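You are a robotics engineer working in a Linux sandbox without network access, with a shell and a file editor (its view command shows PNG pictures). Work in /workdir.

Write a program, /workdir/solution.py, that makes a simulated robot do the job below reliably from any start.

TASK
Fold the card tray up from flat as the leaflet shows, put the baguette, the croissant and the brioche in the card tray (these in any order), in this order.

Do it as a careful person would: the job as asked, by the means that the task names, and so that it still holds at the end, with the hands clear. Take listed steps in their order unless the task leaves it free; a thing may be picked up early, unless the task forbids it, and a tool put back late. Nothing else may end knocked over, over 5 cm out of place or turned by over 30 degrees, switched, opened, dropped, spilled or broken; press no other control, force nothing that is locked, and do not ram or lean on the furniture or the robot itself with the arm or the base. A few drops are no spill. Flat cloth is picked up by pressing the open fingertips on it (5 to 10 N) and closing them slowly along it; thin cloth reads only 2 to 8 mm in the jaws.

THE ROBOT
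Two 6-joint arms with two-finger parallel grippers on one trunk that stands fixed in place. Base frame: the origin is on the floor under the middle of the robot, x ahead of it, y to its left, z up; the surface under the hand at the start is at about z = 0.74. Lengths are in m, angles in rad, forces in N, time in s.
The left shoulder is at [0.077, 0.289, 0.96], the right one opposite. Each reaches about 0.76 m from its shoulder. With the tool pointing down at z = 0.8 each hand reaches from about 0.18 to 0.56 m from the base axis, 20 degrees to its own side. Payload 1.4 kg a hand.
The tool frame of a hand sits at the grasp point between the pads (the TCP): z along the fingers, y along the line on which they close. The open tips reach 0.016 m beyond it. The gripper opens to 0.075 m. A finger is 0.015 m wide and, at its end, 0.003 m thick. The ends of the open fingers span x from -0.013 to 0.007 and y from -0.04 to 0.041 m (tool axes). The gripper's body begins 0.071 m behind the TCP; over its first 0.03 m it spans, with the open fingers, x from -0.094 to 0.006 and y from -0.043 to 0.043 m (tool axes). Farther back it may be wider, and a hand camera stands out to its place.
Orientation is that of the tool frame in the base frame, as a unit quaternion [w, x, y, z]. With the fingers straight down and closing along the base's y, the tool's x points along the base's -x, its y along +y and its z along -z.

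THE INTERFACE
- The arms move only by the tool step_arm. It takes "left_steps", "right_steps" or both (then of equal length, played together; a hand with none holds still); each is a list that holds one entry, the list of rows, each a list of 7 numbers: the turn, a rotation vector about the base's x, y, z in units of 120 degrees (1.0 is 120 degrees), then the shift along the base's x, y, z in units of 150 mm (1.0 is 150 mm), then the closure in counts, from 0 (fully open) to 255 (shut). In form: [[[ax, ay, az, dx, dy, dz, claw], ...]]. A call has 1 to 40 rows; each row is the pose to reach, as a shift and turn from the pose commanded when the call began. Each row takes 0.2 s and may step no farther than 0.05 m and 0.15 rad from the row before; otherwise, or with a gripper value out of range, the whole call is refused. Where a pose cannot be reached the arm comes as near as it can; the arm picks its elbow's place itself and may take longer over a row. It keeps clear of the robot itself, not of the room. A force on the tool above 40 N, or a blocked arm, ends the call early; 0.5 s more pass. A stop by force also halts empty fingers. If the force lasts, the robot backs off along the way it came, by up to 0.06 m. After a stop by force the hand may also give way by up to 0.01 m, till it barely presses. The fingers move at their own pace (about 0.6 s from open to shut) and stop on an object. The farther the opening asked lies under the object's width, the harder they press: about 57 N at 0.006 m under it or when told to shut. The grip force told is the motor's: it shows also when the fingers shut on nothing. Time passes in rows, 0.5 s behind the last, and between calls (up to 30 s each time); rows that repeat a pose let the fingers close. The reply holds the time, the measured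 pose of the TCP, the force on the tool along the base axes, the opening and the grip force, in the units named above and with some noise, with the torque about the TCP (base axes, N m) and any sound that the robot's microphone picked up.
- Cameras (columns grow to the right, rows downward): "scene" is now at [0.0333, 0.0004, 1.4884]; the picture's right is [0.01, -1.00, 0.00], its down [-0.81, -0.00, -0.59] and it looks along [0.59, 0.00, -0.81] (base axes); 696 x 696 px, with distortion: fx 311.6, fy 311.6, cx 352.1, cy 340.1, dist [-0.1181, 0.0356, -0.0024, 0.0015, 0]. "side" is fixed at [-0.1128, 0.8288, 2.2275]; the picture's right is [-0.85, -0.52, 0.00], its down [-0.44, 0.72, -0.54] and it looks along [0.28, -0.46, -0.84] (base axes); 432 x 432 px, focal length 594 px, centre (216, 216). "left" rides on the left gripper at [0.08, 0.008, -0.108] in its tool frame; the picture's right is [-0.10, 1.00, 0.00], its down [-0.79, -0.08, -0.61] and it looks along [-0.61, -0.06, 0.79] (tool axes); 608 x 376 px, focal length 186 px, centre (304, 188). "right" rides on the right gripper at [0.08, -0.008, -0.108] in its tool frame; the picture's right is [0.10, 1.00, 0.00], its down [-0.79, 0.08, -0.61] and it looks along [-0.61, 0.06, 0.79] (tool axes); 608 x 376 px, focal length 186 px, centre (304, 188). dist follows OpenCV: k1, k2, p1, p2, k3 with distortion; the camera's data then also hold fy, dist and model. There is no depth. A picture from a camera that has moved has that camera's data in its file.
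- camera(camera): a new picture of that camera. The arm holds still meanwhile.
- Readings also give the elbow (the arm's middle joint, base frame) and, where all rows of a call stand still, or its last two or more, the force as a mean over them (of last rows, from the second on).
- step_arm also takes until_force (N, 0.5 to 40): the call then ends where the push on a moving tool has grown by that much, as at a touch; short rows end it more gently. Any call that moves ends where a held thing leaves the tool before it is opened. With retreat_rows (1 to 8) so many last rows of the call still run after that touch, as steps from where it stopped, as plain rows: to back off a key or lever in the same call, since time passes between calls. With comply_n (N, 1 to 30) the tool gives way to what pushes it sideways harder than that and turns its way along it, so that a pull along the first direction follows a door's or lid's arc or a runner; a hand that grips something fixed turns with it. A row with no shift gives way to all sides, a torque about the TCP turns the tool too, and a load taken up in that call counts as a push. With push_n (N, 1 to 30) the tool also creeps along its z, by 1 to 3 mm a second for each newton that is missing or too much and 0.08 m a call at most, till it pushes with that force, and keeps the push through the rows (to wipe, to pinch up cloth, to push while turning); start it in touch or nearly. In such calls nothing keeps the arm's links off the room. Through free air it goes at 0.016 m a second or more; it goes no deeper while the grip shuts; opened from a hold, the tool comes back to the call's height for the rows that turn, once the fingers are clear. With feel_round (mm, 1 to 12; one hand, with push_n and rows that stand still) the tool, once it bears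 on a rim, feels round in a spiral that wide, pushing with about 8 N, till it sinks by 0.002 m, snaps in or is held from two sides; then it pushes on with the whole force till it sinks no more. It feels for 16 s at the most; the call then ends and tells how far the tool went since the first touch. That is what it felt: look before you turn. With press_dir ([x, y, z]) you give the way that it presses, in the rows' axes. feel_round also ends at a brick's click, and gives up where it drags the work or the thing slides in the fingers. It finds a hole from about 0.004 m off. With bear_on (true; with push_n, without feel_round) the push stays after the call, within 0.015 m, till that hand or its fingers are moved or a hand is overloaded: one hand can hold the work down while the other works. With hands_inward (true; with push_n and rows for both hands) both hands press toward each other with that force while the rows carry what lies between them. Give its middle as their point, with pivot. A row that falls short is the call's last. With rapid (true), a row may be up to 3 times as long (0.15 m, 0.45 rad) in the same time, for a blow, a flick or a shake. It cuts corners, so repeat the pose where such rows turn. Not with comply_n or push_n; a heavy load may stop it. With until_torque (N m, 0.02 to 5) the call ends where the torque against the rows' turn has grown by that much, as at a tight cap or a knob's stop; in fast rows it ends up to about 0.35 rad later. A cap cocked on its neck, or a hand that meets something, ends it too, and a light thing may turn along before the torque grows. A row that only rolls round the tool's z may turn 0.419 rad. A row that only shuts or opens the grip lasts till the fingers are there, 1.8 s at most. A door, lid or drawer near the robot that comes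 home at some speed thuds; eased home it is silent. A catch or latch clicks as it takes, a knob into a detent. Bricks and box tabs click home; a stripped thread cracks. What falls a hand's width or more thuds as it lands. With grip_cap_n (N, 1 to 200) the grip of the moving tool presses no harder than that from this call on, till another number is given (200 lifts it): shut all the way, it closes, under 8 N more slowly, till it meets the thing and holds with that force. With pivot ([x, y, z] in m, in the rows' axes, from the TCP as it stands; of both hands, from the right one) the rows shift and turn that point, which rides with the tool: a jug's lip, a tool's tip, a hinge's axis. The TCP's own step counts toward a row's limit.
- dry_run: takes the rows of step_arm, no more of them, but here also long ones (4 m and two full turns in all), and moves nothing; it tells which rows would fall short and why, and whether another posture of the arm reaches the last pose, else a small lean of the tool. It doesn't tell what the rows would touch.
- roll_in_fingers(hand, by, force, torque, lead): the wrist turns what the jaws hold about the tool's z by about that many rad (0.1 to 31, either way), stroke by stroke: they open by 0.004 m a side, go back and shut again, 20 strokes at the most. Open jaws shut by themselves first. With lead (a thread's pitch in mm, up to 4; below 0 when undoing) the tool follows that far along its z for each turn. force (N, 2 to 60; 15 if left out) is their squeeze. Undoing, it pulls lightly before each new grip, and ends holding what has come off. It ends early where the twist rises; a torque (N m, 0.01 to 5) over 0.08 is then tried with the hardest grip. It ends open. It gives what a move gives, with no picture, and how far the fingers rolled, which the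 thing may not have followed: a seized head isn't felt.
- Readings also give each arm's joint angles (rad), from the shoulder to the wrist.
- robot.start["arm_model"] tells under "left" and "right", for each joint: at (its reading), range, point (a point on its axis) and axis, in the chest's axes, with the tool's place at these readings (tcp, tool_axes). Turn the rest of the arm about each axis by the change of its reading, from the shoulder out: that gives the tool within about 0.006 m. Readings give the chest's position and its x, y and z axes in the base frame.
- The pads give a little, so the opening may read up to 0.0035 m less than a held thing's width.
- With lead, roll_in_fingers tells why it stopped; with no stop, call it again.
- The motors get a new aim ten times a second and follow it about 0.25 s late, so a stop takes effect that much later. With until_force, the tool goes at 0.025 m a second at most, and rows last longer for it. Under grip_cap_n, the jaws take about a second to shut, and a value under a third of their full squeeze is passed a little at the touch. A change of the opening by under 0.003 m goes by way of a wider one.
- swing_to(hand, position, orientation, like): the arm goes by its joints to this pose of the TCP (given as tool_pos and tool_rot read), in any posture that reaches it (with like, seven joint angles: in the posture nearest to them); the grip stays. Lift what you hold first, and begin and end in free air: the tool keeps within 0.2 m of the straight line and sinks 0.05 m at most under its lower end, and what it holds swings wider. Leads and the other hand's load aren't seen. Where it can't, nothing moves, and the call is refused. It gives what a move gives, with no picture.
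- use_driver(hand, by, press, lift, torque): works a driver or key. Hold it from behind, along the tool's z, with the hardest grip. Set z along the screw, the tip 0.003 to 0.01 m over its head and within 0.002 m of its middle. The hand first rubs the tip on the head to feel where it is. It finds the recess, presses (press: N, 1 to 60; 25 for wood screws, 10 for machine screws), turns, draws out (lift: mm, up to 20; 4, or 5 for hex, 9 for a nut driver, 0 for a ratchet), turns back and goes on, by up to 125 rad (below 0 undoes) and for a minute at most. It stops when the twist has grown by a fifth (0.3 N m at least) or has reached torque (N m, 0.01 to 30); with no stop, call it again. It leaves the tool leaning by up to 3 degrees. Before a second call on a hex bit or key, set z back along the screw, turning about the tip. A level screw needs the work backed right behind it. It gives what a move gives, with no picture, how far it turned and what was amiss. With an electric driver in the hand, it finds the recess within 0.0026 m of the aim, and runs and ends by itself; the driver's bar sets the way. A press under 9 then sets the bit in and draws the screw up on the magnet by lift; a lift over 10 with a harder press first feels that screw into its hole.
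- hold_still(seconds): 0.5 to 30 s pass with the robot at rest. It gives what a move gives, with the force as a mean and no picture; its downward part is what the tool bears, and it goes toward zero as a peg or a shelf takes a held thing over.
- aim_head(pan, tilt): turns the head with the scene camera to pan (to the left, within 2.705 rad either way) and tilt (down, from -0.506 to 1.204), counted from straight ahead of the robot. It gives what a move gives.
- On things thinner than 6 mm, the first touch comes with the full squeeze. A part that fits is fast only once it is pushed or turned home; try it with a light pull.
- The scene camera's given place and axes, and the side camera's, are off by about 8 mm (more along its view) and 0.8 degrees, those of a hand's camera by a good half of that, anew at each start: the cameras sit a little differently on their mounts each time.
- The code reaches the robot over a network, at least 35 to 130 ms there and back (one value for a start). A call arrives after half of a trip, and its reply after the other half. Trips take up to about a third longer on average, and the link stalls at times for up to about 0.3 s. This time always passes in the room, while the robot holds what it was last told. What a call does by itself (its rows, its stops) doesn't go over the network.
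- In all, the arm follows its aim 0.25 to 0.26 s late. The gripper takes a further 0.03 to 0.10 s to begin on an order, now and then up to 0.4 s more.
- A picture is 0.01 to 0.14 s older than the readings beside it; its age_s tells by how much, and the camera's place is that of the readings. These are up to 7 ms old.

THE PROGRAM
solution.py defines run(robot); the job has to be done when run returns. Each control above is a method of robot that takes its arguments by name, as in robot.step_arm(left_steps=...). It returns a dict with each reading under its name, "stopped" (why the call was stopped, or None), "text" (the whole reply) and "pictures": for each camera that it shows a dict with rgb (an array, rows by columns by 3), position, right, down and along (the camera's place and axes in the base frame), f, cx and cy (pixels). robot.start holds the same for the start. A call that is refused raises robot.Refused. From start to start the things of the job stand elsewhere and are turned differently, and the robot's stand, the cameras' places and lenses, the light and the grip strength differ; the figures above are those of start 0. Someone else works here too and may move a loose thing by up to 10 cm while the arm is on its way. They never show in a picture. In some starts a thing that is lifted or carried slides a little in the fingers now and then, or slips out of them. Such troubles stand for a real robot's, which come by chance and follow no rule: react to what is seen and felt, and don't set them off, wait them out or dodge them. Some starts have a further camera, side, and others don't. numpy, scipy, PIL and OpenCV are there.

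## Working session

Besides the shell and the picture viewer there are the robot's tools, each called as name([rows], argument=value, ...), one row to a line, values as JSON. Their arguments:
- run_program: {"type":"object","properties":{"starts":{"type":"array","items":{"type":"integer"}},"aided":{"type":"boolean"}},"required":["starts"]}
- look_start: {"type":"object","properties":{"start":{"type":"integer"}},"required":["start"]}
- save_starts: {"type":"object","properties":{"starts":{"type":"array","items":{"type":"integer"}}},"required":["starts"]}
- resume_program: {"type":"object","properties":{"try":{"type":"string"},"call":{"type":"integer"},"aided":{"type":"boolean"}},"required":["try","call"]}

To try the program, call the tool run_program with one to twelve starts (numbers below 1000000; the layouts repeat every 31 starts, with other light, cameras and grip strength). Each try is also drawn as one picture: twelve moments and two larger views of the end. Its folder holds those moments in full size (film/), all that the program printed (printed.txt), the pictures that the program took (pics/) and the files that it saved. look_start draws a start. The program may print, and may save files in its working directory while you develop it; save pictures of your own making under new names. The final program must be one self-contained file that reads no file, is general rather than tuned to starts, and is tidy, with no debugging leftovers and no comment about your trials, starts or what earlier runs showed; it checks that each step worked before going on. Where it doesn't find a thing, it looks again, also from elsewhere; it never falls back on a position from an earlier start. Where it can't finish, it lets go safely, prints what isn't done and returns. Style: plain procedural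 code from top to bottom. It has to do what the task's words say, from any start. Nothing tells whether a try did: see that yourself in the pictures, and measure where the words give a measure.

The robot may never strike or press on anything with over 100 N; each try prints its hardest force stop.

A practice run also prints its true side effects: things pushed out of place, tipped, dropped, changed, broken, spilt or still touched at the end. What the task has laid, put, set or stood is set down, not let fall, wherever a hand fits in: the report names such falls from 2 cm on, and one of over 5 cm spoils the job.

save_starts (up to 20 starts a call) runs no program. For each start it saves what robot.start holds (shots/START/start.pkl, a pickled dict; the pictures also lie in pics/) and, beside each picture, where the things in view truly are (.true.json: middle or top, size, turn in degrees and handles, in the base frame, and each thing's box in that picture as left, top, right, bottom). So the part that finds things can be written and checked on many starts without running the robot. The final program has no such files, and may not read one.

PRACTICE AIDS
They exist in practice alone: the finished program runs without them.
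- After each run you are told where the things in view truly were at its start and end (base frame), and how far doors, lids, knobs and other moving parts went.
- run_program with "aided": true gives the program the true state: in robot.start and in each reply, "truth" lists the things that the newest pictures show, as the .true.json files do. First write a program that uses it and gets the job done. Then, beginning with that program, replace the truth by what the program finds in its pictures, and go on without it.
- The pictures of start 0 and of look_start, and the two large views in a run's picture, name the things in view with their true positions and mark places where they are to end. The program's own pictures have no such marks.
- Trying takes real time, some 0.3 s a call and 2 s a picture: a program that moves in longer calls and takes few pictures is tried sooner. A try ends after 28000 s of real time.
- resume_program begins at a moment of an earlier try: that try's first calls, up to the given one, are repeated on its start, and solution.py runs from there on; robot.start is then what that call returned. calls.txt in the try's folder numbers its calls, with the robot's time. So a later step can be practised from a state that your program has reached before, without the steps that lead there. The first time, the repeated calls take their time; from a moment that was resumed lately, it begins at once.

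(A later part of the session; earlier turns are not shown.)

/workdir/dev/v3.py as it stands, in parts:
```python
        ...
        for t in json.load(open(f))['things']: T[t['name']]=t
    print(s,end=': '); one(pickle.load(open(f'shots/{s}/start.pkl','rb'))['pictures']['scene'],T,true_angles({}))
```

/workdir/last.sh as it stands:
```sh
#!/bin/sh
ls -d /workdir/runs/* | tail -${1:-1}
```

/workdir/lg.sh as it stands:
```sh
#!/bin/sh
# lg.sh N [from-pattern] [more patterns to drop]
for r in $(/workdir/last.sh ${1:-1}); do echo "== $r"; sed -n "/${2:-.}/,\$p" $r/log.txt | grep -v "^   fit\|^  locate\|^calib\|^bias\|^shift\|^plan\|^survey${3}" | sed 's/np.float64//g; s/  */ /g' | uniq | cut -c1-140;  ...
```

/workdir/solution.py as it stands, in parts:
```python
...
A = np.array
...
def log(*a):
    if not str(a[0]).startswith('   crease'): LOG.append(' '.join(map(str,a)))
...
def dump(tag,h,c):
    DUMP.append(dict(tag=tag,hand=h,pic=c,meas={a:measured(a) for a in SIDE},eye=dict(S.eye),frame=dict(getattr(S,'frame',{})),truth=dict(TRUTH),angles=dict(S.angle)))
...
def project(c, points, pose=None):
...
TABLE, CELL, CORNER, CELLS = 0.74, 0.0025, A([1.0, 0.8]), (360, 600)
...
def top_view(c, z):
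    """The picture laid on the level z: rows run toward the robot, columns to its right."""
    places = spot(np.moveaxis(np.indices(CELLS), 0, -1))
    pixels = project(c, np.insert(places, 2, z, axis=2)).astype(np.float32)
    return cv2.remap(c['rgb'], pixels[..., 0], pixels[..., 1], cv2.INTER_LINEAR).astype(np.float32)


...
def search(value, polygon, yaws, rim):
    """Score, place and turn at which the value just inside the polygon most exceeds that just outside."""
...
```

```bash
cd /workdir; cat src/b_see.py src/b_loc.py; cat src/m_a.py src/m_w.py mk.sh
```

```text
# ---------------------------------------------------------------- the tray's shape

# Creases: long walls at v = WALL, ears at u = EAR, end walls at u = END, their tops and inner walls beyond.
WALL, EAR, END, TOP, INNER = 0.0885, 0.1084, 0.1108, 0.1548, 0.1597
HEIGHT, FLAP = 0.0442, 0.0918


def outline(corners, a=1, b=1):
    """Points 4 mm apart round a panel of the flat blank."""
    corners = A(corners) * [a, b]
    sides = [np.linspace(p, q, int(np.linalg.norm(q - p) / 0.004) + 1, endpoint=False)
             for p, q in zip(corners, np.roll(corners, -1, 0))]
    return np.insert(np.vstack(sides), 2, 0.001, axis=1)


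def oblong(v0, v1, u0, u1):
    return [(v0, u0), (v1, u0), (v1, u1), (v0, u1)]


def make_panels():
    """Each panel's outline and its creases (name, axis, side, place), from the outermost to the base."""
    ear = [(0.091, EAR), (0.1311, EAR), (0.1271, 0.168), (0.114, 0.1933), (0.095, 0.1933), (0.091, 0.189)]
    panels = {'base': (outline(oblong(-WALL, WALL, -END, END)), [])}
    for a, b in product((1, -1), repeat=2):
        wall, outer, top = (('wall', a), 0, a, WALL), (('outer', b), 1, b, END), (('top', b), 1, b, TOP)
        panels['slot', a, b] = outline(oblong(0.029, 0.066, 0.1043, 0.1083), a, b), []
        panels['wall', a] = outline(oblong(WALL, WALL + HEIGHT, -EAR, EAR), a), [wall]
        panels['ear', a, b] = outline(ear, a, b), [(('ear', a, b), 1, b, EAR), wall]
        panels['outer', b] = outline(oblong(-0.0895, 0.0895, END, TOP), 1, b), [outer]
        panels['top', b] = outline(oblong(-0.0875, 0.0875, TOP, INNER), 1, b), [top, outer]
        panels['inner', b] = (outline([(-0.087, INNER), (0.087, INNER), (0.0839, 0.2026), (-0.0839, 0.2026)], 1, b),
                              [(('inner', b), 1, b, INNER), top, outer])
    return dict(sorted(panels.items(), key=lambda item: len(item[1][1])))


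PANELS = make_panels()


def folded(name, angles):
    points, creases = PANELS[name][0].copy(), PANELS[name][1]
    for crease, axis, side, place in creases:
        (c, s), out, z = polar(angles.get(crease, 0)), side * points[:, axis] - place, points[:, 2]
        points[:, axis], points[:, 2] = side * (place + c * out - s * z), s * out + c * z
    return points


# ---------------------------------------------------------------- seeing

def camera_pose(c):
    U, _, V = np.linalg.svd(A([c['right'], c['down'], c['along']], float))
    return U @ V, A(c['position'], float)


def project(c, points, pose=None):
    R, t = pose or camera_pose(c)
    X = (A(points) - t) @ R.T
    depth = np.maximum(X[..., 2], 1e-3)
    x, y = np.clip(X[..., 0] / depth, -3, 3), np.clip(X[..., 1] / depth, -3, 3)
    if 'dist' in c:
        k1, k2, p1, p2, k3 = c['dist']
        r2 = x * x + y * y
        g = 1 + r2 * (k1 + r2 * (k2 + r2 * k3))
        x, y = x * g + 2 * p1 * x * y + p2 * (r2 + 2 * x * x), y * g + p1 * (r2 + 2 * y * y) + 2 * p2 * x * y
    return np.stack([c['cx'] + c['f'] * x, c['cy'] + c.get('fy', c['f']) * y], -1)


def sample(image, at, outside=0):
    return map_coordinates(image, [at[..., 1], at[..., 0]], order=1, cval=outside)


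def silhouette(c, pose, angles, border=0):
    """Where the tray should look white. Its outside does not: it takes on the colour of the table."""
    mask, faces = np.zeros(A(c['rgb'].shape[:2]) + 2 * border, np.uint8), []
    for name in PANELS:
        points = folded(name, angles)
        middle = points.mean(0)
        normal = np.cross(points[0] - middle, points[len(points) // 4] - middle)
        steep = abs(normal[2]) < 0.7 * np.linalg.norm(normal)
        outside = steep and (normal[:2] @ middle[:2]) * (normal @ (pose[1] - middle)) > 0
        faces.append((steep / np.linalg.norm(pose[1] - middle), points, int(name[0] != 'slot' and not outside)))
    for _, points, white in sorted(faces, key=lambda face: face[0]):
        cv2.fillPoly(mask, [np.int32((project(c, points, pose) + border) * 16)], white, shift=4)
    return mask.astype(np.float32)


def white_of(rgb, mask):
    inside = rgb[mask > 0].astype(np.float32)
    if len(inside) < 200:
        raise Trouble('the tray is not in view')
    return np.median(inside[inside[:, 2] >= np.percentile(inside[:, 2], 70)], 0)


def warmth(tint):
    return (tint[..., 0] - tint[..., 2]) / (tint[..., 0] + tint[..., 2] + 0.05)


def materials(rgb, white):
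    """How much each pixel looks like card and like wood, and a level that steps from the one to the other."""
    tint = rgb / white
    wood = np.clip((warmth(tint) - 0.07) / 0.08, 0, 1)
    return (1 - wood) * np.clip((tint[..., 2] - 0.3) / 0.15, 0, 1), wood, tint[..., 2] - 0.45 * tint[..., 0]


def slide(c, pose, angles, evidence, reach):
    """The camera's pose, turned so that the tray's silhouette covers the most card and the least wood."""
    mask = cv2.resize(silhouette(c, pose, angles, reach), None, fx=0.5, fy=0.5, interpolation=cv2.INTER_AREA)
    score = cv2.matchTemplate(mask, cv2.resize(evidence, None, fx=0.5, fy=0.5), cv2.TM_CCORR)
    shift = 2 * A(cv2.minMaxLoc(score)[3]) - reach
    return turn_of(A([shift[1], -shift[0], 0]) / c['f'] * 0.8) @ pose[0], pose[1]


def edges(c, pose, angles, wood, level, reach):
    """For the outline points on the silhouette: which they are, where the edge is seen, and its normal."""
    mask = silhouette(c, pose, angles)
    shape = [folded(name, angles) for name in PANELS]
    points, ahead = np.vstack(shape), np.vstack([np.roll(part, -1, 0) for part in shape])
    at, way = project(c, points, pose), project(c, ahead, pose) - project(c, points, pose)
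    way /= np.linalg.norm(way, axis=1, keepdims=True) + 1e-9
    normal = way[:, ::-1] * [1, -1]
    side = np.round(sample(mask, at - 2 * normal, np.nan) - sample(mask, at + 2 * normal, np.nan))
    index = np.nonzero((abs(side) == 1) & ((points - pose[1]) @ pose[0][2] > 0.03))[0]
    at, way, normal = at[index], way[index], normal[index] * side[index, None]
    steps = np.arange(-reach - 1.5, reach + 1.6, 0.5)
    line = at[:, None] + steps[:, None] * normal[:, None]
    profile = sum(sample(level, line + k * way[:, None], np.nan) for k in (-1, 0, 1)) / 3
    drop = np.nan_to_num(profile[:, :-4] - profile[:, 4:]) * (sample(wood, line + normal[:, None])[:, 4:] > 0.4)
    rows, best = np.arange(len(index)), np.clip(drop.argmax(1), 1, drop.shape[1] - 2)
    a, b, d = (drop[rows, best + k] for k in (-1, 0, 1))
    offset = steps[best + 2] + 0.25 * np.clip((a - d) / np.minimum(a - 2 * b + d, -1e-6), -2, 2)
    good = b > 0.08
    return index[good], (at + offset[:, None] * normal)[good], normal[good]


def fit_tray(c, pose, pivot, spread, reach):
    """The camera's pose in the tray frame and the creases' angles, or None.

    The camera may turn about the pivot and shift by about spread.
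    """
    card, wood, level = materials(c['rgb'], white_of(c['rgb'], silhouette(c, pose, S.angle)))
    loose = [name for name, angle in S.angle.items() if name[0] in ('wall', 'ear') and 0 < abs(angle) != 90]

    def guess(x):
        Q = turn_of(x[:3])
        return (pose[0] @ Q.T, pivot + Q @ (pose[1] - pivot) + x[3:6]), {
            **S.angle, **{name: S.angle[name] + change for name, change in zip(loose, x[6:])}}

    def misses(x):
        view, bent = guess(x)
        points = np.vstack([folded(name, bent) for name in PANELS])[index]
        return np.sum((project(c, points, view) - seen) * normal, 1)

    def cost(x):
        miss = misses(x) / softness
        return np.r_[np.sign(miss) * np.sqrt(np.log1p(miss ** 2)), x / scale]

    scale = np.r_[spread, [5] * len(loose)]
    x, view = np.zeros(len(scale)), slide(c, pose, S.angle, np.float32(0.4 * card - wood), reach)
    for width, softness in ((10, 5), (10, 1.7), (7, 1.2), (4, 0.7), (2.5, 0.5)):
        index, seen, normal = edges(c, view, guess(x)[1], wood, level, width)
        x = least_squares(cost, x, x_scale=scale, max_nfev=12).x
        view = guess(x)[0]
    mask = cv2.erode(silhouette(c, *guess(x)), np.ones((5, 5)))
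    log('   fit',(abs(misses(x)) < 1).sum(),len(index),round(float((mask * wood).sum() / (mask * card).sum()),3),np.degrees(x[:3]).round(1),(x[3:6]*1000).round(1),x[6:].round())  #D
    S.dbg=guess(x),seen  #D
    if (abs(misses(x)) < 1).sum() < (120 if 'dist' in c else 40) or (mask * wood).sum() > 0.06 * (mask * card).sum():
        return None
    return guess(x)


def apex(rgb, guess):
    """The pixel at the end of a dark finger that points up in the picture."""
    x, y = int(guess[0]) - 25, int(guess[1]) - 25
    patch = cv2.resize(rgb[y:y + 55, x:x + 50].max(2).astype(np.float32), None, fx=6, fy=6, interpolation=cv2.INTER_CUBIC)
    dark = patch < (np.percentile(patch[-40:], 10) + np.percentile(patch[:90], 50)) / 2
    labels = cv2.connectedComponents(dark.astype(np.uint8))[1]
    rows, columns = np.nonzero(labels == np.bincount(labels[-3], dark[-3]).argmax())
    return A([x, y]) + (A([columns[rows < rows.min() + 9].mean(), rows.min()]) + 0.5) / 6 - 0.5


def calibrate(hand):
    """Finds where the camera sits on the hand from the open fingertips in its pictures."""
    (p, R), shots = S.goal[hand], []
    for offset in (0.014, -0.014, 0):
        go(hand, [target(p + [0, offset, 0], R, 0)], least=3)
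        shots.append(picture(hand))
    c, brightest = shots[-1], np.max([shot['rgb'] for shot in shots], 0)
    (p, R), (axes, place) = measured(hand), camera_pose(c)
    axes, place = axes @ R, R.T @ (place - p)
    tips = A([[0.006, side * (opening(hand) / 2 + 0.002), 0.016] for side in (-1, 1)])
    seen = A([apex(brightest, guess) for guess in project(c, tips, (axes, place))])
    shift = least_squares(lambda x: (project(c, tips, (axes, place + x)) - seen).ravel(), np.zeros(3), x_scale=0.001).x
    log('calib', hand, shift)
    S.eye[hand] = axes, place + shift * (np.linalg.norm(shift) < 0.012)
    return c


def eye_pose(hand):
    """The hand camera's pose in the tray frame."""
    (axes, place), R = S.eye[hand], axes_on_tray(hand)
    return axes @ R.T, tip_on_tray(hand) + R @ (place - TIP)


def covered(hand, places):
    """The share of these places of the tray frame at which the hand's camera sees card."""
    c, pose = picture(hand), eye_pose(hand)
    dump('covered', hand, c)
    card = materials(c['rgb'], white_of(c['rgb'], silhouette(c, pose, S.angle)))[0]
    log('  covered', sample(card, project(c, places, pose)).round(1))
    return sample(card, project(c, places, pose)).mean()


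def locate(hand):
    """Finds, with the hand's camera, where the tray lies by this hand's readings and how they tilt the tool."""
    c, spread = (picture(hand), [0.005] * 6) if hand in S.eye else (calibrate(hand), [0.04] * 3 + [0.01] * 3)
    dump('locate', hand, c)  #D
    fit = fit_tray(c, eye_pose(hand), tip_on_tray(hand), spread, 40)
    if fit is None:
        raise Trouble('the tray is not where it was')
    view = fit[0]
    (p, R), (axes, place), T = measured(hand), S.eye[hand], S.frame[hand][1]
    true = view[0].T @ axes
    S.tilt[hand] = R @ (T @ true).T
    S.frame[hand] = p + R @ TIP - T @ (view[1] + true @ (TIP - place)), T
    log('  locate', hand, S.frame[hand][0], np.degrees(vector_of(S.tilt[hand])).round(1))  #D


# ---------------------------------------------------------------- the table from the head camera

TABLE, CELL, CORNER, CELLS = 0.74, 0.0025, A([1.0, 0.8]), (360, 600)
BOARD = A(oblong(-0.12, 0.12, -0.105, 0.105))


def spot(cell):
    return CORNER - A(cell) * CELL


def top_view(c, z):
    """The picture laid on the level z: rows run toward the robot, columns to its right."""
    places = spot(np.moveaxis(np.indices(CELLS), 0, -1))
    pixels = project(c, np.insert(places, 2, z, axis=2)).astype(np.float32)
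    return cv2.remap(c['rgb'], pixels[..., 0], pixels[..., 1], cv2.INTER_LINEAR).astype(np.float32)


def turned(polygon, yaw):
    return polygon @ rz(yaw)[:2, :2].T


def disk(radius):
    return cv2.getStructuringElement(cv2.MORPH_ELLIPSE, (2 * radius + 1, 2 * radius + 1))


def footprint(angles):
    """The tray's outline from above when it is folded by these angles."""
    return cv2.convexHull(np.float32(np.vstack([folded(name, angles)[:, :2] for name in PANELS])))[:, 0]


def search(value, polygon, yaws, rim):
    """Score, place and turn at which the value just inside the polygon most exceeds that just outside."""
    half, best = int(np.linalg.norm(polygon, axis=1).max() / CELL) + rim + 2, (-np.inf,)
    for yaw in yaws:
        inside = np.zeros((2 * half + 1, 2 * half + 1), np.uint8)
        cv2.fillPoly(inside, [np.int32((half - turned(polygon, yaw)[:, ::-1] / CELL) * 16)], 1, shift=4)
        inner, outer = inside - cv2.erode(inside, disk(rim)), cv2.dilate(inside, disk(rim)) - inside
        score = cv2.filter2D(value, -1, inner / inner.sum() - outer / outer.sum(), borderType=cv2.BORDER_REPLICATE)
        if score.max() > best[0]:
            best = float(score.max()), spot(np.unravel_index(score.argmax(), CELLS)), yaw
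    return best


def find_shape(value, polygon):
    yaw = search(value, polygon, range(-90, 90, 6), 5)[2]
    return search(value, polygon, range(yaw - 5, yaw + 6), 3)


def park(hand):
    p, R = S.goal[hand]
    place = A([0.2, SIDE[hand] * 0.5, 0.92])
    if np.linalg.norm(p - place) > 0.01:
        travel(hand, [target([*p[:2], max(p[2], 0.88)], R), target(place, rz(SIDE[hand] * 30) @ DOWN)])


def survey():
    """Finds the tray, the table's front edge and the bread board, with both hands out of the way."""
    for hand in SIDE:
        park(hand)
    for pan, tilt in ((0, 0), (0.25, 0.1), (-0.25, -0.1), (0, 0.2)):
        if pan or tilt or S.head_turned:
            keep(S.robot.aim_head(pan=pan, tilt=0.94 + tilt))
            S.head_turned = bool(pan or tilt)
        c = picture('scene')
        dump('scene', None, c)
        c['position'] = A(c['position']) + S.bias
        top, (axes, place) = top_view(c, TABLE), camera_pose(c)
        pale = np.clip(np.log((top[..., 2] + 8) / (np.median(top[100:280, 150:450, 2]) + 8)), 0, 0.7)
        _, origin, yaw = find_shape(pale, footprint(S.angle))
        origin, T = np.r_[origin, TABLE], rz(yaw)
        fit = fit_tray(c, (axes @ T, T.T @ (place - origin)), np.zeros(3), [0.002, 0.002, 0.1, 0.03, 0.03, 0.008], 16)
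        if fit is not None:
            break
    else:
        raise Trouble('the tray is not to be seen')
    view, bent = fit
    log('walls', round(bent['wall', -1]), round(bent['wall', 1]))  #D
    T = axes.T @ view[0]
    origin = place - T @ view[1]
    c['position'] += UP * (TABLE + 0.001 - origin[2])
    S.tray = np.r_[origin[:2], TABLE + 0.001], rz(yaw_of(T))
    S.frame = {hand: S.tray for hand in SIDE}
    S.white = white_of(c['rgb'], silhouette(c, view, S.angle))
    wood = np.clip(warmth(top_view(c, TABLE) / S.white), 0, 0.3)[:, 170:470]
    S.edge = spot([np.sort(wood[220:-4] - wood[224:], 1)[:, 120:280].mean(1).argmax() + 221.5, 0])[0]
    top = top_view(c, TABLE + 0.012)
    red = np.log(top[..., 0] + 5)
    dark = np.clip(np.median(red[warmth(top / S.white) > 0.3]) - red, 0.1, 0.6)
    S.board = find_shape(np.float32(dark * (1 + (warmth(top / S.white) > 0.03))), BOARD)[1:]
    log('survey', S.tray[0], round(yaw_of(T), 1), 'edge', round(S.edge, 3), 'board', S.board); ang()
    return c

def main(robot):
    begin(robot)
    for hand in SIDE: swing(hand, A([0.2, SIDE[hand] * 0.5, 0.92]), rz(SIDE[hand] * 30) @ DOWN)
    survey(); first_look()
    x = max(0.385, S.edge + 0.04)
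    attempt(shift, max(0.368, S.edge + 0.04), 0.008, 0.01)
    attempt(fold_wall, -1); attempt(shift, x, 0.008, 0.022); attempt(fold_wall, 1); attempt(shift, x, 0.012, 0.025)
    attempt(fold_ears, 'left'); attempt(fold_ears, 'right')
    for hand in ('right','left'):
        try: fold_end(hand)
        except Trouble as e:
            log('TROUBLE',e); back_off(); park('left'); park('right'); picture('scene'); ang()
            b=SIDE[hand]; T=true_angles(TRUTH); k=b*(1 if TRUTH['card tray']['yaw']<0 else -1); S.angle.update({(n,b):T[n,k] for n in ('outer','top','inner')})
        survey()
def main(robot):
    resume(robot,ears=(1,-1))
    for hand in ('right','left'):
        try: fold_end(hand)
        except Trouble as e:
            log('TROUBLE',e); back_off(); picture('scene'); ang()
            b=SIDE[hand]; T=true_angles(TRUTH); S.angle.update({(n,b):T[n,b] for n in ('outer','top','inner')})
        survey()
#!/bin/sh
cd /workdir; cat "$@" > solution.py; python3 -m py_compile solution.py
```

resume_program(try="071_start20", call=223, aided=true)

```text
start 20: the program ran to its end; ended at 617 s after 150 calls; force stops 0; side effects: none; picture: runs/078_start20/film.png
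truly, at the start (base frame, m): card tray middle [0.389, 0.123, 0.741], turned -83.0 degrees; baguette middle [0.581, -0.311, 0.77], turned 173.0 degrees; card tray inside top [0.393, 0.123, 0.742], turned -83.0 degrees; croissant middle [0.407, -0.291, 0.771], turned 173.0 degrees; brioche middle [0.499, -0.271, 0.78], turned 173.0 degrees; card tray front wall middle [0.279, 0.109, 0.741], turned to 0.0 degrees (shut 90.0, open 0.0); card tray right front ear middle [0.3, -0.038, 0.741], turned to 0.0 degrees (shut 90.0, open 0.0); wooden bread board middle [0.494, -0.301, 0.746], turned 173.0 degrees; card tray right outer wall middle [0.406, -0.009, 0.741], turned to 0.0 degrees (shut 90.0, open 0.0); card tray right wall top middle [0.409, -0.033, 0.741], turned to 0.0 degrees (shut 90.0, open 0.0); card tray right inner wall middle [0.412, -0.057, 0.741], turned to 0.0 degrees (shut 90.0, open 0.0); card tray left front ear middle [0.262, 0.256, 0.741], turned to 0.0 degrees (shut 90.0, open 0.0); card tray left outer wall middle [0.372, 0.255, 0.741], turned to 0.0 degrees (shut 90.0, open 0.0); card tray left wall top middle [0.369, 0.279, 0.741], turned to 0.0 degrees (shut 90.0, open 0.0); card tray back wall middle [0.499, 0.137, 0.741], turned to 0.0 degrees (shut 90.0, open 0.0); card tray right back ear middle [0.516, -0.01, 0.741], turned to 0.0 degrees (shut 90.0, open 0.0)
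truly, at the end (base frame, m): card tray middle [0.394, 0.112, 0.741], turned -92.0 degrees; baguette middle [0.581, -0.311, 0.77], turned 173.0 degrees; card tray inside top [0.398, 0.112, 0.742], turned -92.0 degrees; croissant middle [0.407, -0.291, 0.771], turned 173.0 degrees; brioche middle [0.499, -0.271, 0.78], turned 173.0 degrees; card tray left front ear middle [0.347, 0.222, 0.764], turned to 89.6 degrees (shut 90.0, open 0.0); card tray left wall top middle [0.397, 0.221, 0.785], turned to 88.4 degrees (shut 90.0, open 0.0); card tray left outer wall middle [0.397, 0.223, 0.763], turned to 89.3 degrees (shut 90.0, open 0.0); card tray left inner wall middle [0.397, 0.218, 0.764], turned to 90.7 degrees (shut 90.0, open 0.0); wooden bread board middle [0.494, -0.301, 0.746], turned 173.0 degrees; card tray left back ear middle [0.447, 0.219, 0.764], turned to 89.6 degrees (shut 90.0, open 0.0); card tray front wall middle [0.304, 0.114, 0.763], turned to 86.1 degrees (shut 90.0, open 0.0)
truly, parts that move: card tray front wall turns from 90 (shut) to 0 (open) degrees: 0 at the start, 0 to 86.2 on the way, 86.1 at the end; card tray right front ear turns from 90 (shut) to 0 (open) degrees: 0 at the start, 0 to 96 on the way, 89.6 at the end; card tray right outer wall turns from 90 (shut) to 0 (open) degrees: 0 at the start, 0 to 90.9 on the way, 89.3 at the end; card tray right wall top turns from 90 (shut) to 0 (open) degrees: 0 at the start, 0 to 133.7 on the way, 89.7 at the end; card tray right inner wall turns from 90 (shut) to 0 (open) degrees: 0 at the start, -6.2 to 107.1 on the way, 89.3 at the end; card tray left front ear turns from 90 (shut) to 0 (open) degrees: 0 at the start, 0 to 90 on the way, 89.6 at the end; card tray left outer wall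 turns from 90 (shut) to 0 (open) degrees: 0 at the start, 0 to 90.6 on the way, 89.3 at the end; card tray left wall top turns from 90 (shut) to 0 (open) degrees: 0 at the start, 0 to 133.3 on the way, 88.4 at the end
```

```bash
cd /workdir; ./lg.sh 1 '^hold'
```

```text
== /workdir/runs/078_start20
hold [-1.7 51.5 1.5] [0.3, 4.4, 18.0]
 down [107.6 -0.4] [ 0.1 -5.5] 0.0 F=82 B=83 RFe=81 RBe=82 LFe=86 LBe=83
 meet [90.4 -0.6] [-4.1 -3.6] 0.0 
 push [90.7 -0.3] [-6.8 -4.1] 0.0 
 lift [89.5 7.2] [-11.8 1.7] 0.0 Rt=5 Ri=5
 (0.09, 0.01, -9.5, 1) [88.5 12.5] [-8.3 1.8] 0.0 Rt=8 Ri=8
 (0.088, 0.02, -7, 1) [86.6 22.2] [-5.7 2.4] 0.0 Ro=6
 (0.083, 0.031, -5.5, 0.5) [83.1 31.1] [-5.4 2.8] 0.0 Ro=10 Rt=11 Ri=10
 (0.075, 0.04, -5, 0) [76.7 40.5] [-5.1 2.1] 0.0 Rt=19 Ri=14
 (0.066, 0.044, -4, 0) [60.6 51.2] [-3.5 -2.1] 0.0 Rt=45
 (0.054, 0.045, -3.5, 0) [44.6 51.5] [-2. -1.3] 0.0 Ro=6 Rt=71
 (0.044, 0.041, -3, 0) [38.2 47.8] [-1.1 -2.3] 0.0 Rt=83 Ri=11
 (0.034, 0.035, -3, -1) [27.5 38.6] [-1.1 -2.3] 0.0 Ro=4 Rt=104
 (0.026, 0.029, -2.5, -2) [22.5 29.6] [-0.9 -2.6] 0.0 Ro=2 Rt=119 Ri=10
 (0.023, 0.021, -2, -3) [19.6 20.7] [-1.4 -3.7] 0.0 RFe=85 RBe=85 Ro=-0 Rt=134
 (0.05, 0.04, 0, 0) [52.5 34.8] [0.2 1.9] 0.0 RFe=81 RBe=82 Ro=2 Rt=82 Ri=2
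 rise [52.5 34.8] [0.2 1.9] 0.0 
 free [99.5 77.4] [0.3 3.1] 0.0 Rt=67
 round [27.6 22.5] [-0.1 -2.2] 49.7 
 grip [42.5 29.1] [-0.3 -0. ] 1.1 Ro=8 Rt=79
 ('arc', 15) [40.7 36.3] [-1.4 2.4] 1.1 Ro=17 Rt=73
 ('arc', 30) [37.1 44.5] [-1.5 2.8] 1.1 Ro=28 Rt=63 Ri=-0
 ('arc', 50) [25.5 58.1] [-1.5 0.7] 1.1 Ro=53 Rt=40 Ri=-3
 ('arc', 70) [12.7 65. ] [-1.9 0.6] 1.1 F=80 RFe=86 RBe=86 Ro=71 Rt=25 Ri=-5
 ('arc', 92) [-2.8 67.8] [-2.9 1.2] 1.1 RFe=92 RBe=92 Ro=91 Rt=6 Ri=-6
 back [32. 53.3] [0.1 1.2] 1.1 RFe=81 RBe=82 Ro=43 Rt=48 Ri=1
 free [11.8 96.7] [0.2 2.6] 30.2 Rt=44
 (55, 57) [53.7 57.8] [-1.5 -2. ] 0.0 
 (30, 57) [25.4 61.4] [-1. -1.2] 10.1 Ro=51 Rt=47
 (10, 57) [ 5.7 60.8] [-1.3 -1.4] 36.0 RFe=83 RBe=84 Ro=62 Rt=62 Ri=2
 (-10, 54) [-13.2 58.8] [-1.6 -2. ] 37.8 RFe=88 RBe=88 Ro=77 Rt=65
 (-22, 51) [-24.9 56.2] [-1.4 -1.9] 35.6 RFe=94 RBe=92 Ro=86 Rt=67
 (-27, 48) [-29.8 54.2] [-2. -2.6] 34.2 F=82 RFe=96 RBe=94 Ro=89 Rt=69 Ri=4
 (-25, 0, 2) [-27.9 38.7] [ 0.6 -2.9] 31.3 F=86 B=86 RFe=90 RBe=90 Rt=98 Ri=6
 (-23, 1, 4) [-24.3 36.7] [ 1. -0.6] 31.3 Rt=100 Ri=11
 (25, 4) [-24.9 25.7] [ 0.9 -3.8] 27.0 Rt=102 Ri=32
 ('shut', 0.02) [-11.1 24.3] [ 0.3 -6.1] 11.9 Rt=96 Ri=67
 eased [-19.7 18.6] [ 0.5 -0. ] 22.0 Rt=98 Ri=52
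 low [-18.6 14.3] [ 0.3 -3.4] 22.0 Rt=100 Ri=54
 ('shut', 0.011) [-4.6 15.5] [-0.2 -0.4] 5.8 Rt=73 Ri=107
 light [-6.4 15.2] [-1. -2.2] 6.1 
 NOTE heard: click, click
 pressed [-5.1 1.9] [ -0. -12.7] 6.5 Rt=91 Ri=90
 open [-13.2 2.6] [-0.3 -0.8] 26.3 
 up [-16.5 85.4] [0.3 3.1] 26.3 
CLICKS 2
 #77 tray [0.394, 0.107, 0.741] -92.0 tilt 0 F=86 B=86 RFe=90 RBe=90 LFe=86 LBe=83 Ro=89 Rt=90 Ri=89
walls 84 91
 #80 tray [0.394, 0.107, 0.741] -92.0 tilt 0 F=86 B=86 RFe=90 RBe=90 LFe=86 LBe=83 Ro=89 Rt=90 Ri=89
0 (0, 28)
hold [ -1.5 -32.3 2.1] [2.1, -5.0, 19.8]
 down [104.5 -1.5] [-0.1 -5.3] 0.0 
 meet [94.4 -0.6] [-5.5 -1.4] 0.0 
 push [89.3 -0.8] [-7.9 -3.2] 0.0 
 lift [88.9 3.3] [-10.7 3.1] 0.0 Lt=3 Li=3
 (0.09, 0.01, -9.5, 1) [88.1 10.4] [-8.4 2.7] 0.0 Lt=7 Li=7
 (0.088, 0.02, -7, 1) [85.8 20.3] [-5.9 2.5] 0.0 Lo=6 Lt=8
 (0.083, 0.031, -5.5, 0.5) [82.1 31. ] [-5.8 2.7] 0.0 Lo=10 Lt=11 Li=10
 (0.075, 0.04, -5, 0) [75.9 40.5] [-4.6 1.8] 0.0 Lo=12 Lt=17 Li=14
 (0.066, 0.044, -4, 0) [66.4 44.6] [-4.6 1.9] 0.0 Lo=6 Lt=39
 (0.054, 0.045, -3.5, 0) [49.5 45.9] [-3. -0.5] 0.0 Lo=-0 Lt=69
 (0.044, 0.041, -3, 0) [38.7 44.5] [-1.3 -4.1] 0.0 Lt=85 Li=12
 (0.034, 0.035, -3, -1) [29.5 35.2] [-1.4 -3.4] 0.0 Lo=2 Lt=101 Li=9
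 (0.026, 0.029, -2.5, -2) [21.9 27.7] [-1. -3.5] 0.0 Lo=0 Lt=119
 (0.023, 0.021, -2, -3) [20.4 18.7] [-0.7 -3.4] 0.0 LBe=84 Lt=133
 (0.05, 0.04, 0, 0) [52.6 37.8] [0.1 3.2] 0.0 LBe=83 Lo=2 Lt=79 Li=2
 rise [52.6 37.8] [0.1 3.2] 0.0 
 free [99.6 77.8] [-0. 3.2] 0.0 Lt=67
 round [28.1 21.8] [ 0.1 -1.9] 50.0 
 grip [41.3 27.2] [-0.5 2.9] 1.1 Lo=3 Lt=83 Li=3
 ('arc', 15) [40.4 32.2] [-0.6 5. ] 1.1 Lo=10 Lt=79 Li=2
 ('arc', 30) [37.2 41.6] [-1.9 5.7] 1.1 Lo=22 Lt=68 Li=0
 ('arc', 50) [28. 55.] [-2.6 4.3] 1.1 Lo=43 Lt=51 Li=-3
 ('arc', 70) [15.3 64.6] [-3.2 3.1] 1.1 LBe=87 Lo=64 Lt=33 Li=-5
 ('arc', 92) [-4.7 68.6] [-3.5 0.8] 1.1 LFe=90 LBe=90 Lo=91 Lt=8 Li=-7
 back [29. 57.] [ 0.4 -1.7] 1.1 LFe=86 LBe=85 Lo=49 Lt=42 Li=0
 free [11.5 98.7] [0.1 2.7] 30.2 
 (55, 57) [51.4 56.9] [-1. -1.1] 0.0 
 (30, 57) [26.2 54.5] [-0.2 1.5] 10.1 Lo=53 Lt=46
 (10, 57) [ 7. 56.8] [-1.1 -1. ] 36.0 LBe=87 Lo=65 Lt=63
 (-10, 54) [-12. 55.] [-1.3 -1.1] 37.8 LFe=89 LBe=89 Lo=82 Lt=69 Li=2
 (-22, 51) [-23.1 50.3] [-1.4 -2.3] 35.6 LFe=90 Lo=90 Lt=76 Li=4
 (-27, 48) [-28.9 49.2] [-1.5 -2.9] 34.6 Lt=79
 (-25, 0, 2) [-26.5 35.7] [ 0.3 -3.2] 30.6 Lt=102 Li=10
 (25, 2) [-25.8 30.5] [ 1.4 -4.6] 26.6 Lt=105 Li=17
 (25, 4.5) [-23.2 21.5] [ 1.3 -4.7] 26.6 Li=34
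 ('shut', 0.02) [-14.2 20.2] [ 1. -4.4] 14.0 Lt=103 Li=57
 eased [-21.1 19.4] [0.8 0.1] 22.3 Lt=100 Li=47
 low [-19. 12.7] [ 0.8 -3.4] 22.0 Li=52
 ('shut', 0.011) [-4.2 13.2] [-0. -1.2] 5.4 Lt=71 Li=109
 light [-6.4 12.7] [-0.7 -3.1] 6.1 
 NOTE heard: click, click
 pressed [-6.3 1.6] [ -0.6 -12. ] 6.5 Lt=89 Li=92
 open [-17.3 1.5] [-0.2 -0.8] 26.3 Lo=89
 up [-13.7 88.7] [0.2 3. ] 26.3 
CLICKS 2
 #141 tray [0.394, 0.112, 0.741] -92.0 tilt 0 F=86 B=86 RFe=90 RBe=90 LFe=90 LBe=90 Ro=89 Rt=90 Ri=89 Lo=89 Lt=88 Li=91
walls 94 86
 #144 tray [0.394, 0.112, 0.741] -92.0 tilt 0 F=86 B=86 RFe=90 RBe=90 LFe=90 LBe=90 Ro=89 Rt=90 Ri=89 Lo=89 Lt=88 Li=91
```

```bash
cd /workdir; ls -ld --time-style=full-iso runs/07* | awk '{print $7,$9}'; ls runs/078_start20 runs/078_start20/pics; tail -5 runs/078_start20/calls.txt | cut -c1-200; cat shots/0/pics/000_scene.true.json | python3 -c "
import json,sys
d=json.load(sys.stdin)
for t in (d if isinstance(d,list) else d.get('things',d)):
    if 'tray ' not in t['name'] or 'inside' in t['name']: print(t)"
```

```text
18:17:21.871485879 runs/070_start1
18:28:20.807456287 runs/071_start20
18:39:09.267427165 runs/072_start20
18:48:53.843400913 runs/073_start20
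19:13:00.531335943 runs/074_start1
19:12:50.159336409 runs/074_start11
19:12:00.383338645 runs/074_start2
19:05:14.287356882 runs/074_start24
18:59:25.855372530 runs/074_start7
19:29:36.211291229 runs/075_start20
19:42:08.243257456 runs/076_start20
19:54:16.275224761 runs/077_start20
20:03:37.855199541 runs/078_start20
runs/078_start20:
calls.txt
dump.pkl
film
film.png
log.txt
pics
printed.txt
solution.py

runs/078_start20/pics:
267_scene.json
267_scene.png
271_scene.json
271_scene.png
274_left.json
274_left.png
276_left.json
276_left.png
278_left.json
278_left.png
284_left.json
284_left.png
292_right.json
292_right.png
294_right.json
294_right.png
296_right.json
296_right.png
354_scene.json
354_scene.png
360_right.json
360_right.png
366_left.json
366_left.png
424_scene.json
424_scene.png
369 609.0 s step_arm
370 610.2 s step_arm
371 612.2 s step_arm
372 616.4 s step_arm
373 616.5 s camera
{'name': 'card tray', 'centre': [0.397, 0.194, 0.741], 'size': [0.221, 0.177, 0.002], 'yaw': -101.0, 'tilt': 0, 'foot_top_z': [0.74, 0.742], 'box': [220, 358, 317, 433]}
{'name': 'baguette', 'centre': [0.378, -0.218, 0.77], 'size': [0.044, 0.18, 0.037], 'yaw': -10.0, 'tilt': 0, 'foot_top_z': [0.752, 0.789], 'box': [396, 386, 467, 409]}
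{'name': 'card tray inside', 'top': [0.401, 0.193, 0.742], 'size': [0.182, 0.151], 'yaw': -101.0}
{'name': 'croissant', 'centre': [0.551, -0.247, 0.771], 'size': [0.051, 0.111, 0.037], 'yaw': -10.0, 'tilt': 0, 'foot_top_z': [0.752, 0.789], 'box': [422, 335, 449, 355]}
{'name': 'brioche', 'centre': [0.458, -0.262, 0.78], 'size': [0.055, 0.055, 0.056], 'yaw': -10.0, 'tilt': 0, 'foot_top_z': [0.752, 0.808], 'box': [434, 359, 454, 379]}
{'name': 'wooden bread board', 'centre': [0.465, -0.233, 0.746], 'size': [0.24, 0.21, 0.012], 'yaw': -10.0, 'tilt': 0, 'foot_top_z': [0.74, 0.752], 'box': [389, 333, 471, 420]}
```

View /workdir/runs/078_start20/film.png

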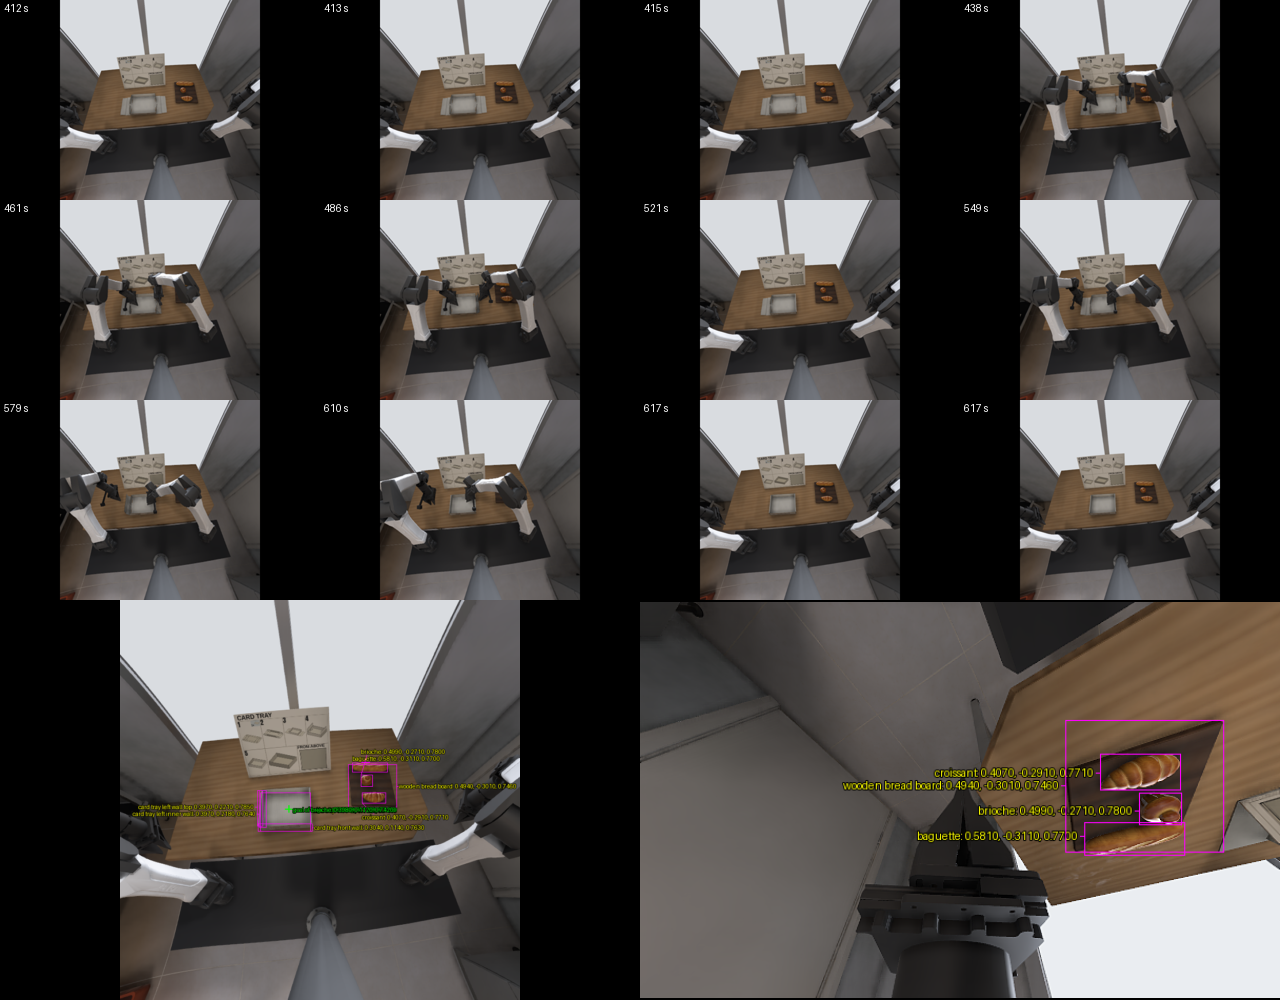

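```bash
cd /workdir; cat > dev/breadview.py <<'E'
import sys,pickle,json,numpy as np,cv2
sys.path.insert(0,'/workdir')
from solution import *
tiles=[]
for s in range(31):
    st=pickle.load(open(f'shots/{s}/start.pkl','rb'))
    c=st['pictures']['scene']
    T=json.load(open(f'shots/{s}/pics/000_scene.true.json'))
    T={t['name']:t for t in T}
    b=T.get('wooden bread board')
    if not b: print(s,'no board'); continue
    print(s,b['centre'][:2],b['yaw'],[ (n[:3],T[n]['centre'][:2],T[n]['yaw']) for n in ('baguette','croissant','brioche') if n in T])
    p=project(c,A(b['centre'])).astype(int)
    im=np.pad(c['rgb'],((60,60),(60,60),(0,0)))[p[1]:p[1]+120,p[0]:p[0]+120]
    im=cv2.resize(im,(200,200),interpolation=cv2.INTER_CUBIC); cv2.putText(im,str(s),(3,15),0,0.5,(255,255,0),1)
    tiles.append(im)
while len(tiles)%8: tiles.append(tiles[0]*0)
cv2.imwrite('v/bv.png',np.vstack([np.hstack(tiles[i:i+8]) for i in range(0,len(tiles),8)])[...,::-1])
E
python3 dev/breadview.py
```

```text
Traceback (most recent call last):
  File "/workdir/dev/breadview.py", line 9, in <module>
    T={t['name']:t for t in T}
       ~^^^^^^^^
TypeError: string indices must be integers, not 'str'
```

View /workdir/v/bv.png

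```text
The path /workdir/v/bv.png does not exist. Please provide a valid path.
```

```bash
cd /workdir; sed -i "s/T={t\['name'\]:t for t in T}/T={t['name']:t for t in T['things']}/" dev/breadview.py; python3 dev/breadview.py
```

```text
0 [0.465, -0.233] -10.0 [('bag', [0.378, -0.218], -10.0), ('cro', [0.551, -0.247], -10.0), ('bri', [0.458, -0.262], -10.0)]
1 no board
2 [0.463, -0.238] -121.0 [('bag', [0.509, -0.163], -121.0), ('cro', [0.418, -0.313], -121.0), ('bri', [0.439, -0.221], -121.0)]
3 no board
4 no board
5 no board
6 no board
7 [0.469, -0.224] 167.0 [('bag', [0.555, -0.245], 167.0), ('cro', [0.384, -0.204], 167.0), ('bri', [0.478, -0.196], 167.0)]
8 no board
9 no board
10 no board
11 [0.377, -0.237] 28.0 [('bag', [0.299, -0.279], 28.0), ('cro', [0.454, -0.196], 28.0), ('bri', [0.389, -0.264], 28.0)]
12 [0.469, -0.194] 21.0 [('bag', [0.387, -0.226], 21.0), ('cro', [0.55, -0.163], 21.0), ('bri', [0.478, -0.223], 21.0)]
13 [0.42, -0.228] 3.0 [('bag', [0.332, -0.232], 3.0), ('cro', [0.507, -0.224], 3.0), ('bri', [0.42, -0.258], 3.0)]
14 [0.433, -0.244] -107.0 [('bag', [0.459, -0.16], -107.0), ('cro', [0.408, -0.327], -107.0), ('bri', [0.405, -0.233], -107.0)]
15 [0.556, -0.34] 157.0 [('bag', [0.637, -0.374], 157.0), ('cro', [0.476, -0.306], 157.0), ('bri', [0.57, -0.313], 157.0)]
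16 no board
17 [0.548, -0.268] -163.0 [('bag', [0.632, -0.242], -163.0), ('cro', [0.465, -0.293], -163.0), ('bri', [0.541, -0.239], -163.0)]
18 no board
19 no board
20 [0.494, -0.301] 173.0 [('bag', [0.581, -0.311], 173.0), ('cro', [0.407, -0.291], 173.0), ('bri', [0.499, -0.271], 173.0)]
21 [0.491, -0.241] 3.0 [('bag', [0.403, -0.246], 3.0), ('cro', [0.578, -0.236], 3.0), ('bri', [0.491, -0.271], 3.0)]
22 no board
23 [0.489, -0.06] 98.0 [('bag', [0.501, -0.147], 98.0), ('cro', [0.477, 0.026], 98.0), ('bri', [0.519, -0.058], 98.0)]
24 [0.55, -0.273] -19.0 [('bag', [0.467, -0.244], -19.0), ('cro', [0.632, -0.301], -19.0), ('bri', [0.538, -0.3], -19.0)]
25 [0.441, -0.254] 31.0 [('bag', [0.365, -0.299], 31.0), ('cro', [0.515, -0.209], 31.0), ('bri', [0.454, -0.281], 31.0)]
26 [0.451, -0.347] -89.0 [('bag', [0.449, -0.259], -89.0), ('cro', [0.453, -0.434], -89.0), ('bri', [0.421, -0.345], -89.0)]
27 no board
28 no board
29 no board
30 no board
```

View /workdir/v/bv.png

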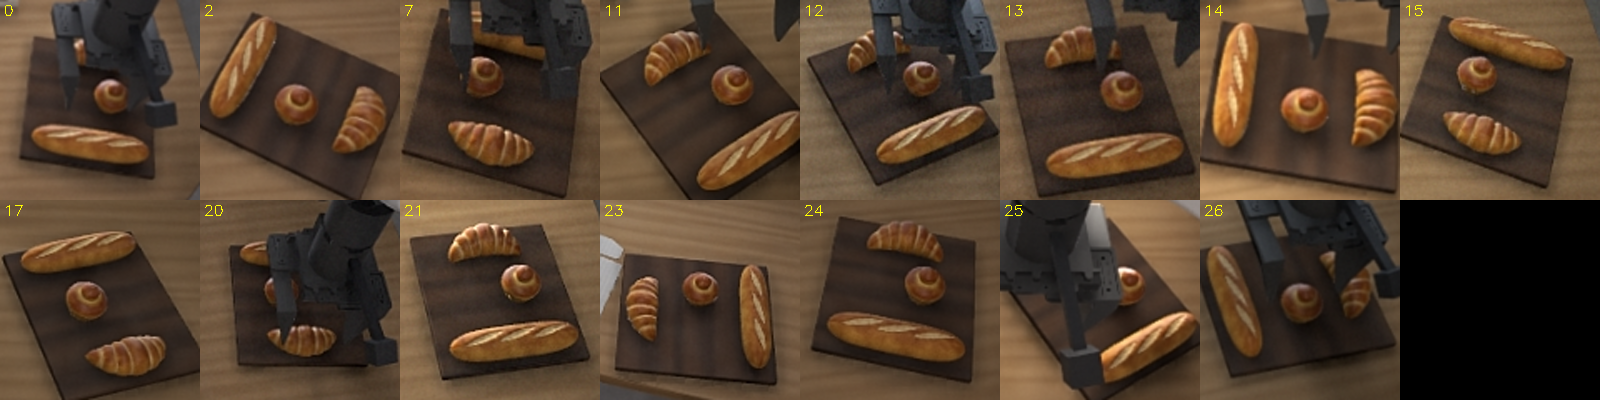

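```bash
cd /workdir; cat > dev/gather.py <<'E'
import glob,pickle,re
out={}
for f in sorted(glob.glob('/workdir/runs/*/dump.pkl')):
    s=int(re.search(r'start(\d+)',f).group(1))
    try: D=pickle.load(open(f,'rb'))
    except Exception as e: continue
    sc=[d for d in D if d['tag']=='scene']
    if sc: out[s]=sc[0]
print(sorted(out))
pickle.dump(out,open('/workdir/dev/scenes.pkl','wb'))
E
python3 dev/gather.py; cat > dev/bv2.py <<'E'
import sys,pickle,json,numpy as np,cv2
sys.path.insert(0,'/workdir')
from solution import *
D=pickle.load(open('dev/scenes.pkl','rb'))
tiles=[]
for s,d in sorted(D.items()):
    c=d['pic']; T=d['truth']
    if 'card tray' not in T: continue
    top=top_view(c,0.77)
    t=T['card tray']; p=project(c,A(t['centre'])).astype(int); white=np.median(c['rgb'][p[1]-5:p[1]+5,p[0]-5:p[0]+5].reshape(-1,3),0)
    tint=(top+3)/white
    f=np.log(tint[...,0]/tint[...,2]); g=np.log(tint[...,0]/tint[...,1])
    def at(xy,r=3):
        i,j=((CORNER-xy)/CELL).astype(int); return 'rb %.2f rg %.2f r %.2f'%(np.median(f[i-r:i+r,j-r:j+r]),np.median(g[i-r:i+r,j-r:j+r]),np.median(tint[i-r:i+r,j-r:j+r,0]))
    print(s,white,*[n[:3]+' '+at(A(T[n]['centre'][:2]),6)+' |' for n in ('baguette','croissant','brioche') if n in T],'table',at(A([0.45,-0.04]),8))
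    crop=(slice(60,330),slice(270,560))
    tiles.append(np.vstack([top[crop].astype(np.uint8),np.dstack([np.clip(f[crop]*130,0,255).astype(np.uint8)]*3)]))
tiles=tiles[:12]
while len(tiles)%6: tiles.append(tiles[0]*0)
cv2.imwrite('v/bv.png',np.vstack([np.hstack(tiles[i:i+6]) for i in range(0,len(tiles),6)])[...,::-1])
E
python3 dev/bv2.py
```

```text
[1, 2, 7, 8, 9, 11, 20, 24]
1 [160. 151. 147.] bag rb 0.78 rg 0.34 r 0.84 | cro rb 0.67 rg 0.35 r 0.71 | bri rb 0.81 rg 0.38 r 0.75 | table rb -0.00 rg -0.01 r 0.97
2 [184.5 181.  180. ] bag rb 0.93 rg 0.41 r 0.81 | cro rb 1.03 rg 0.48 r 0.69 | bri rb 1.13 rg 0.51 r 0.62 | table rb 0.52 rg 0.21 r 0.82
7 [175. 169. 161.] bag rb 1.09 rg 0.43 r 0.76 | cro rb 1.19 rg 0.47 r 0.72 | bri rb 1.16 rg 0.54 r 0.59 | table rb 0.54 rg 0.23 r 0.82
8 [149. 144. 142.] bag rb 0.89 rg 0.37 r 0.81 | cro rb 0.96 rg 0.47 r 0.72 | bri rb 1.06 rg 0.46 r 0.69 | table rb -0.01 rg 0.00 r 1.05
9 [168.  154.5 142. ] bag rb 1.13 rg 0.42 r 0.82 | cro rb 1.03 rg 0.47 r 0.79 | bri rb 1.10 rg 0.47 r 0.72 | table rb 0.52 rg 0.22 r 0.80
11 [178. 178. 169.] bag rb 0.72 rg 0.32 r 0.79 | cro rb 0.85 rg 0.43 r 0.74 | bri rb 0.93 rg 0.43 r 0.66 | table rb 0.52 rg 0.22 r 0.81
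20 [149. 146. 144.] bag rb 1.12 rg 0.43 r 0.83 | cro rb 1.09 rg 0.48 r 0.81 | bri rb 1.09 rg 0.50 r 0.69 | table rb 0.01 rg 0.00 r 0.90
24 [155. 152. 148.] bag rb 1.10 rg 0.44 r 0.81 | cro rb 1.01 rg 0.46 r 0.73 | bri rb 1.11 rg 0.48 r 0.68 | table rb 0.54 rg 0.23 r 0.79
```

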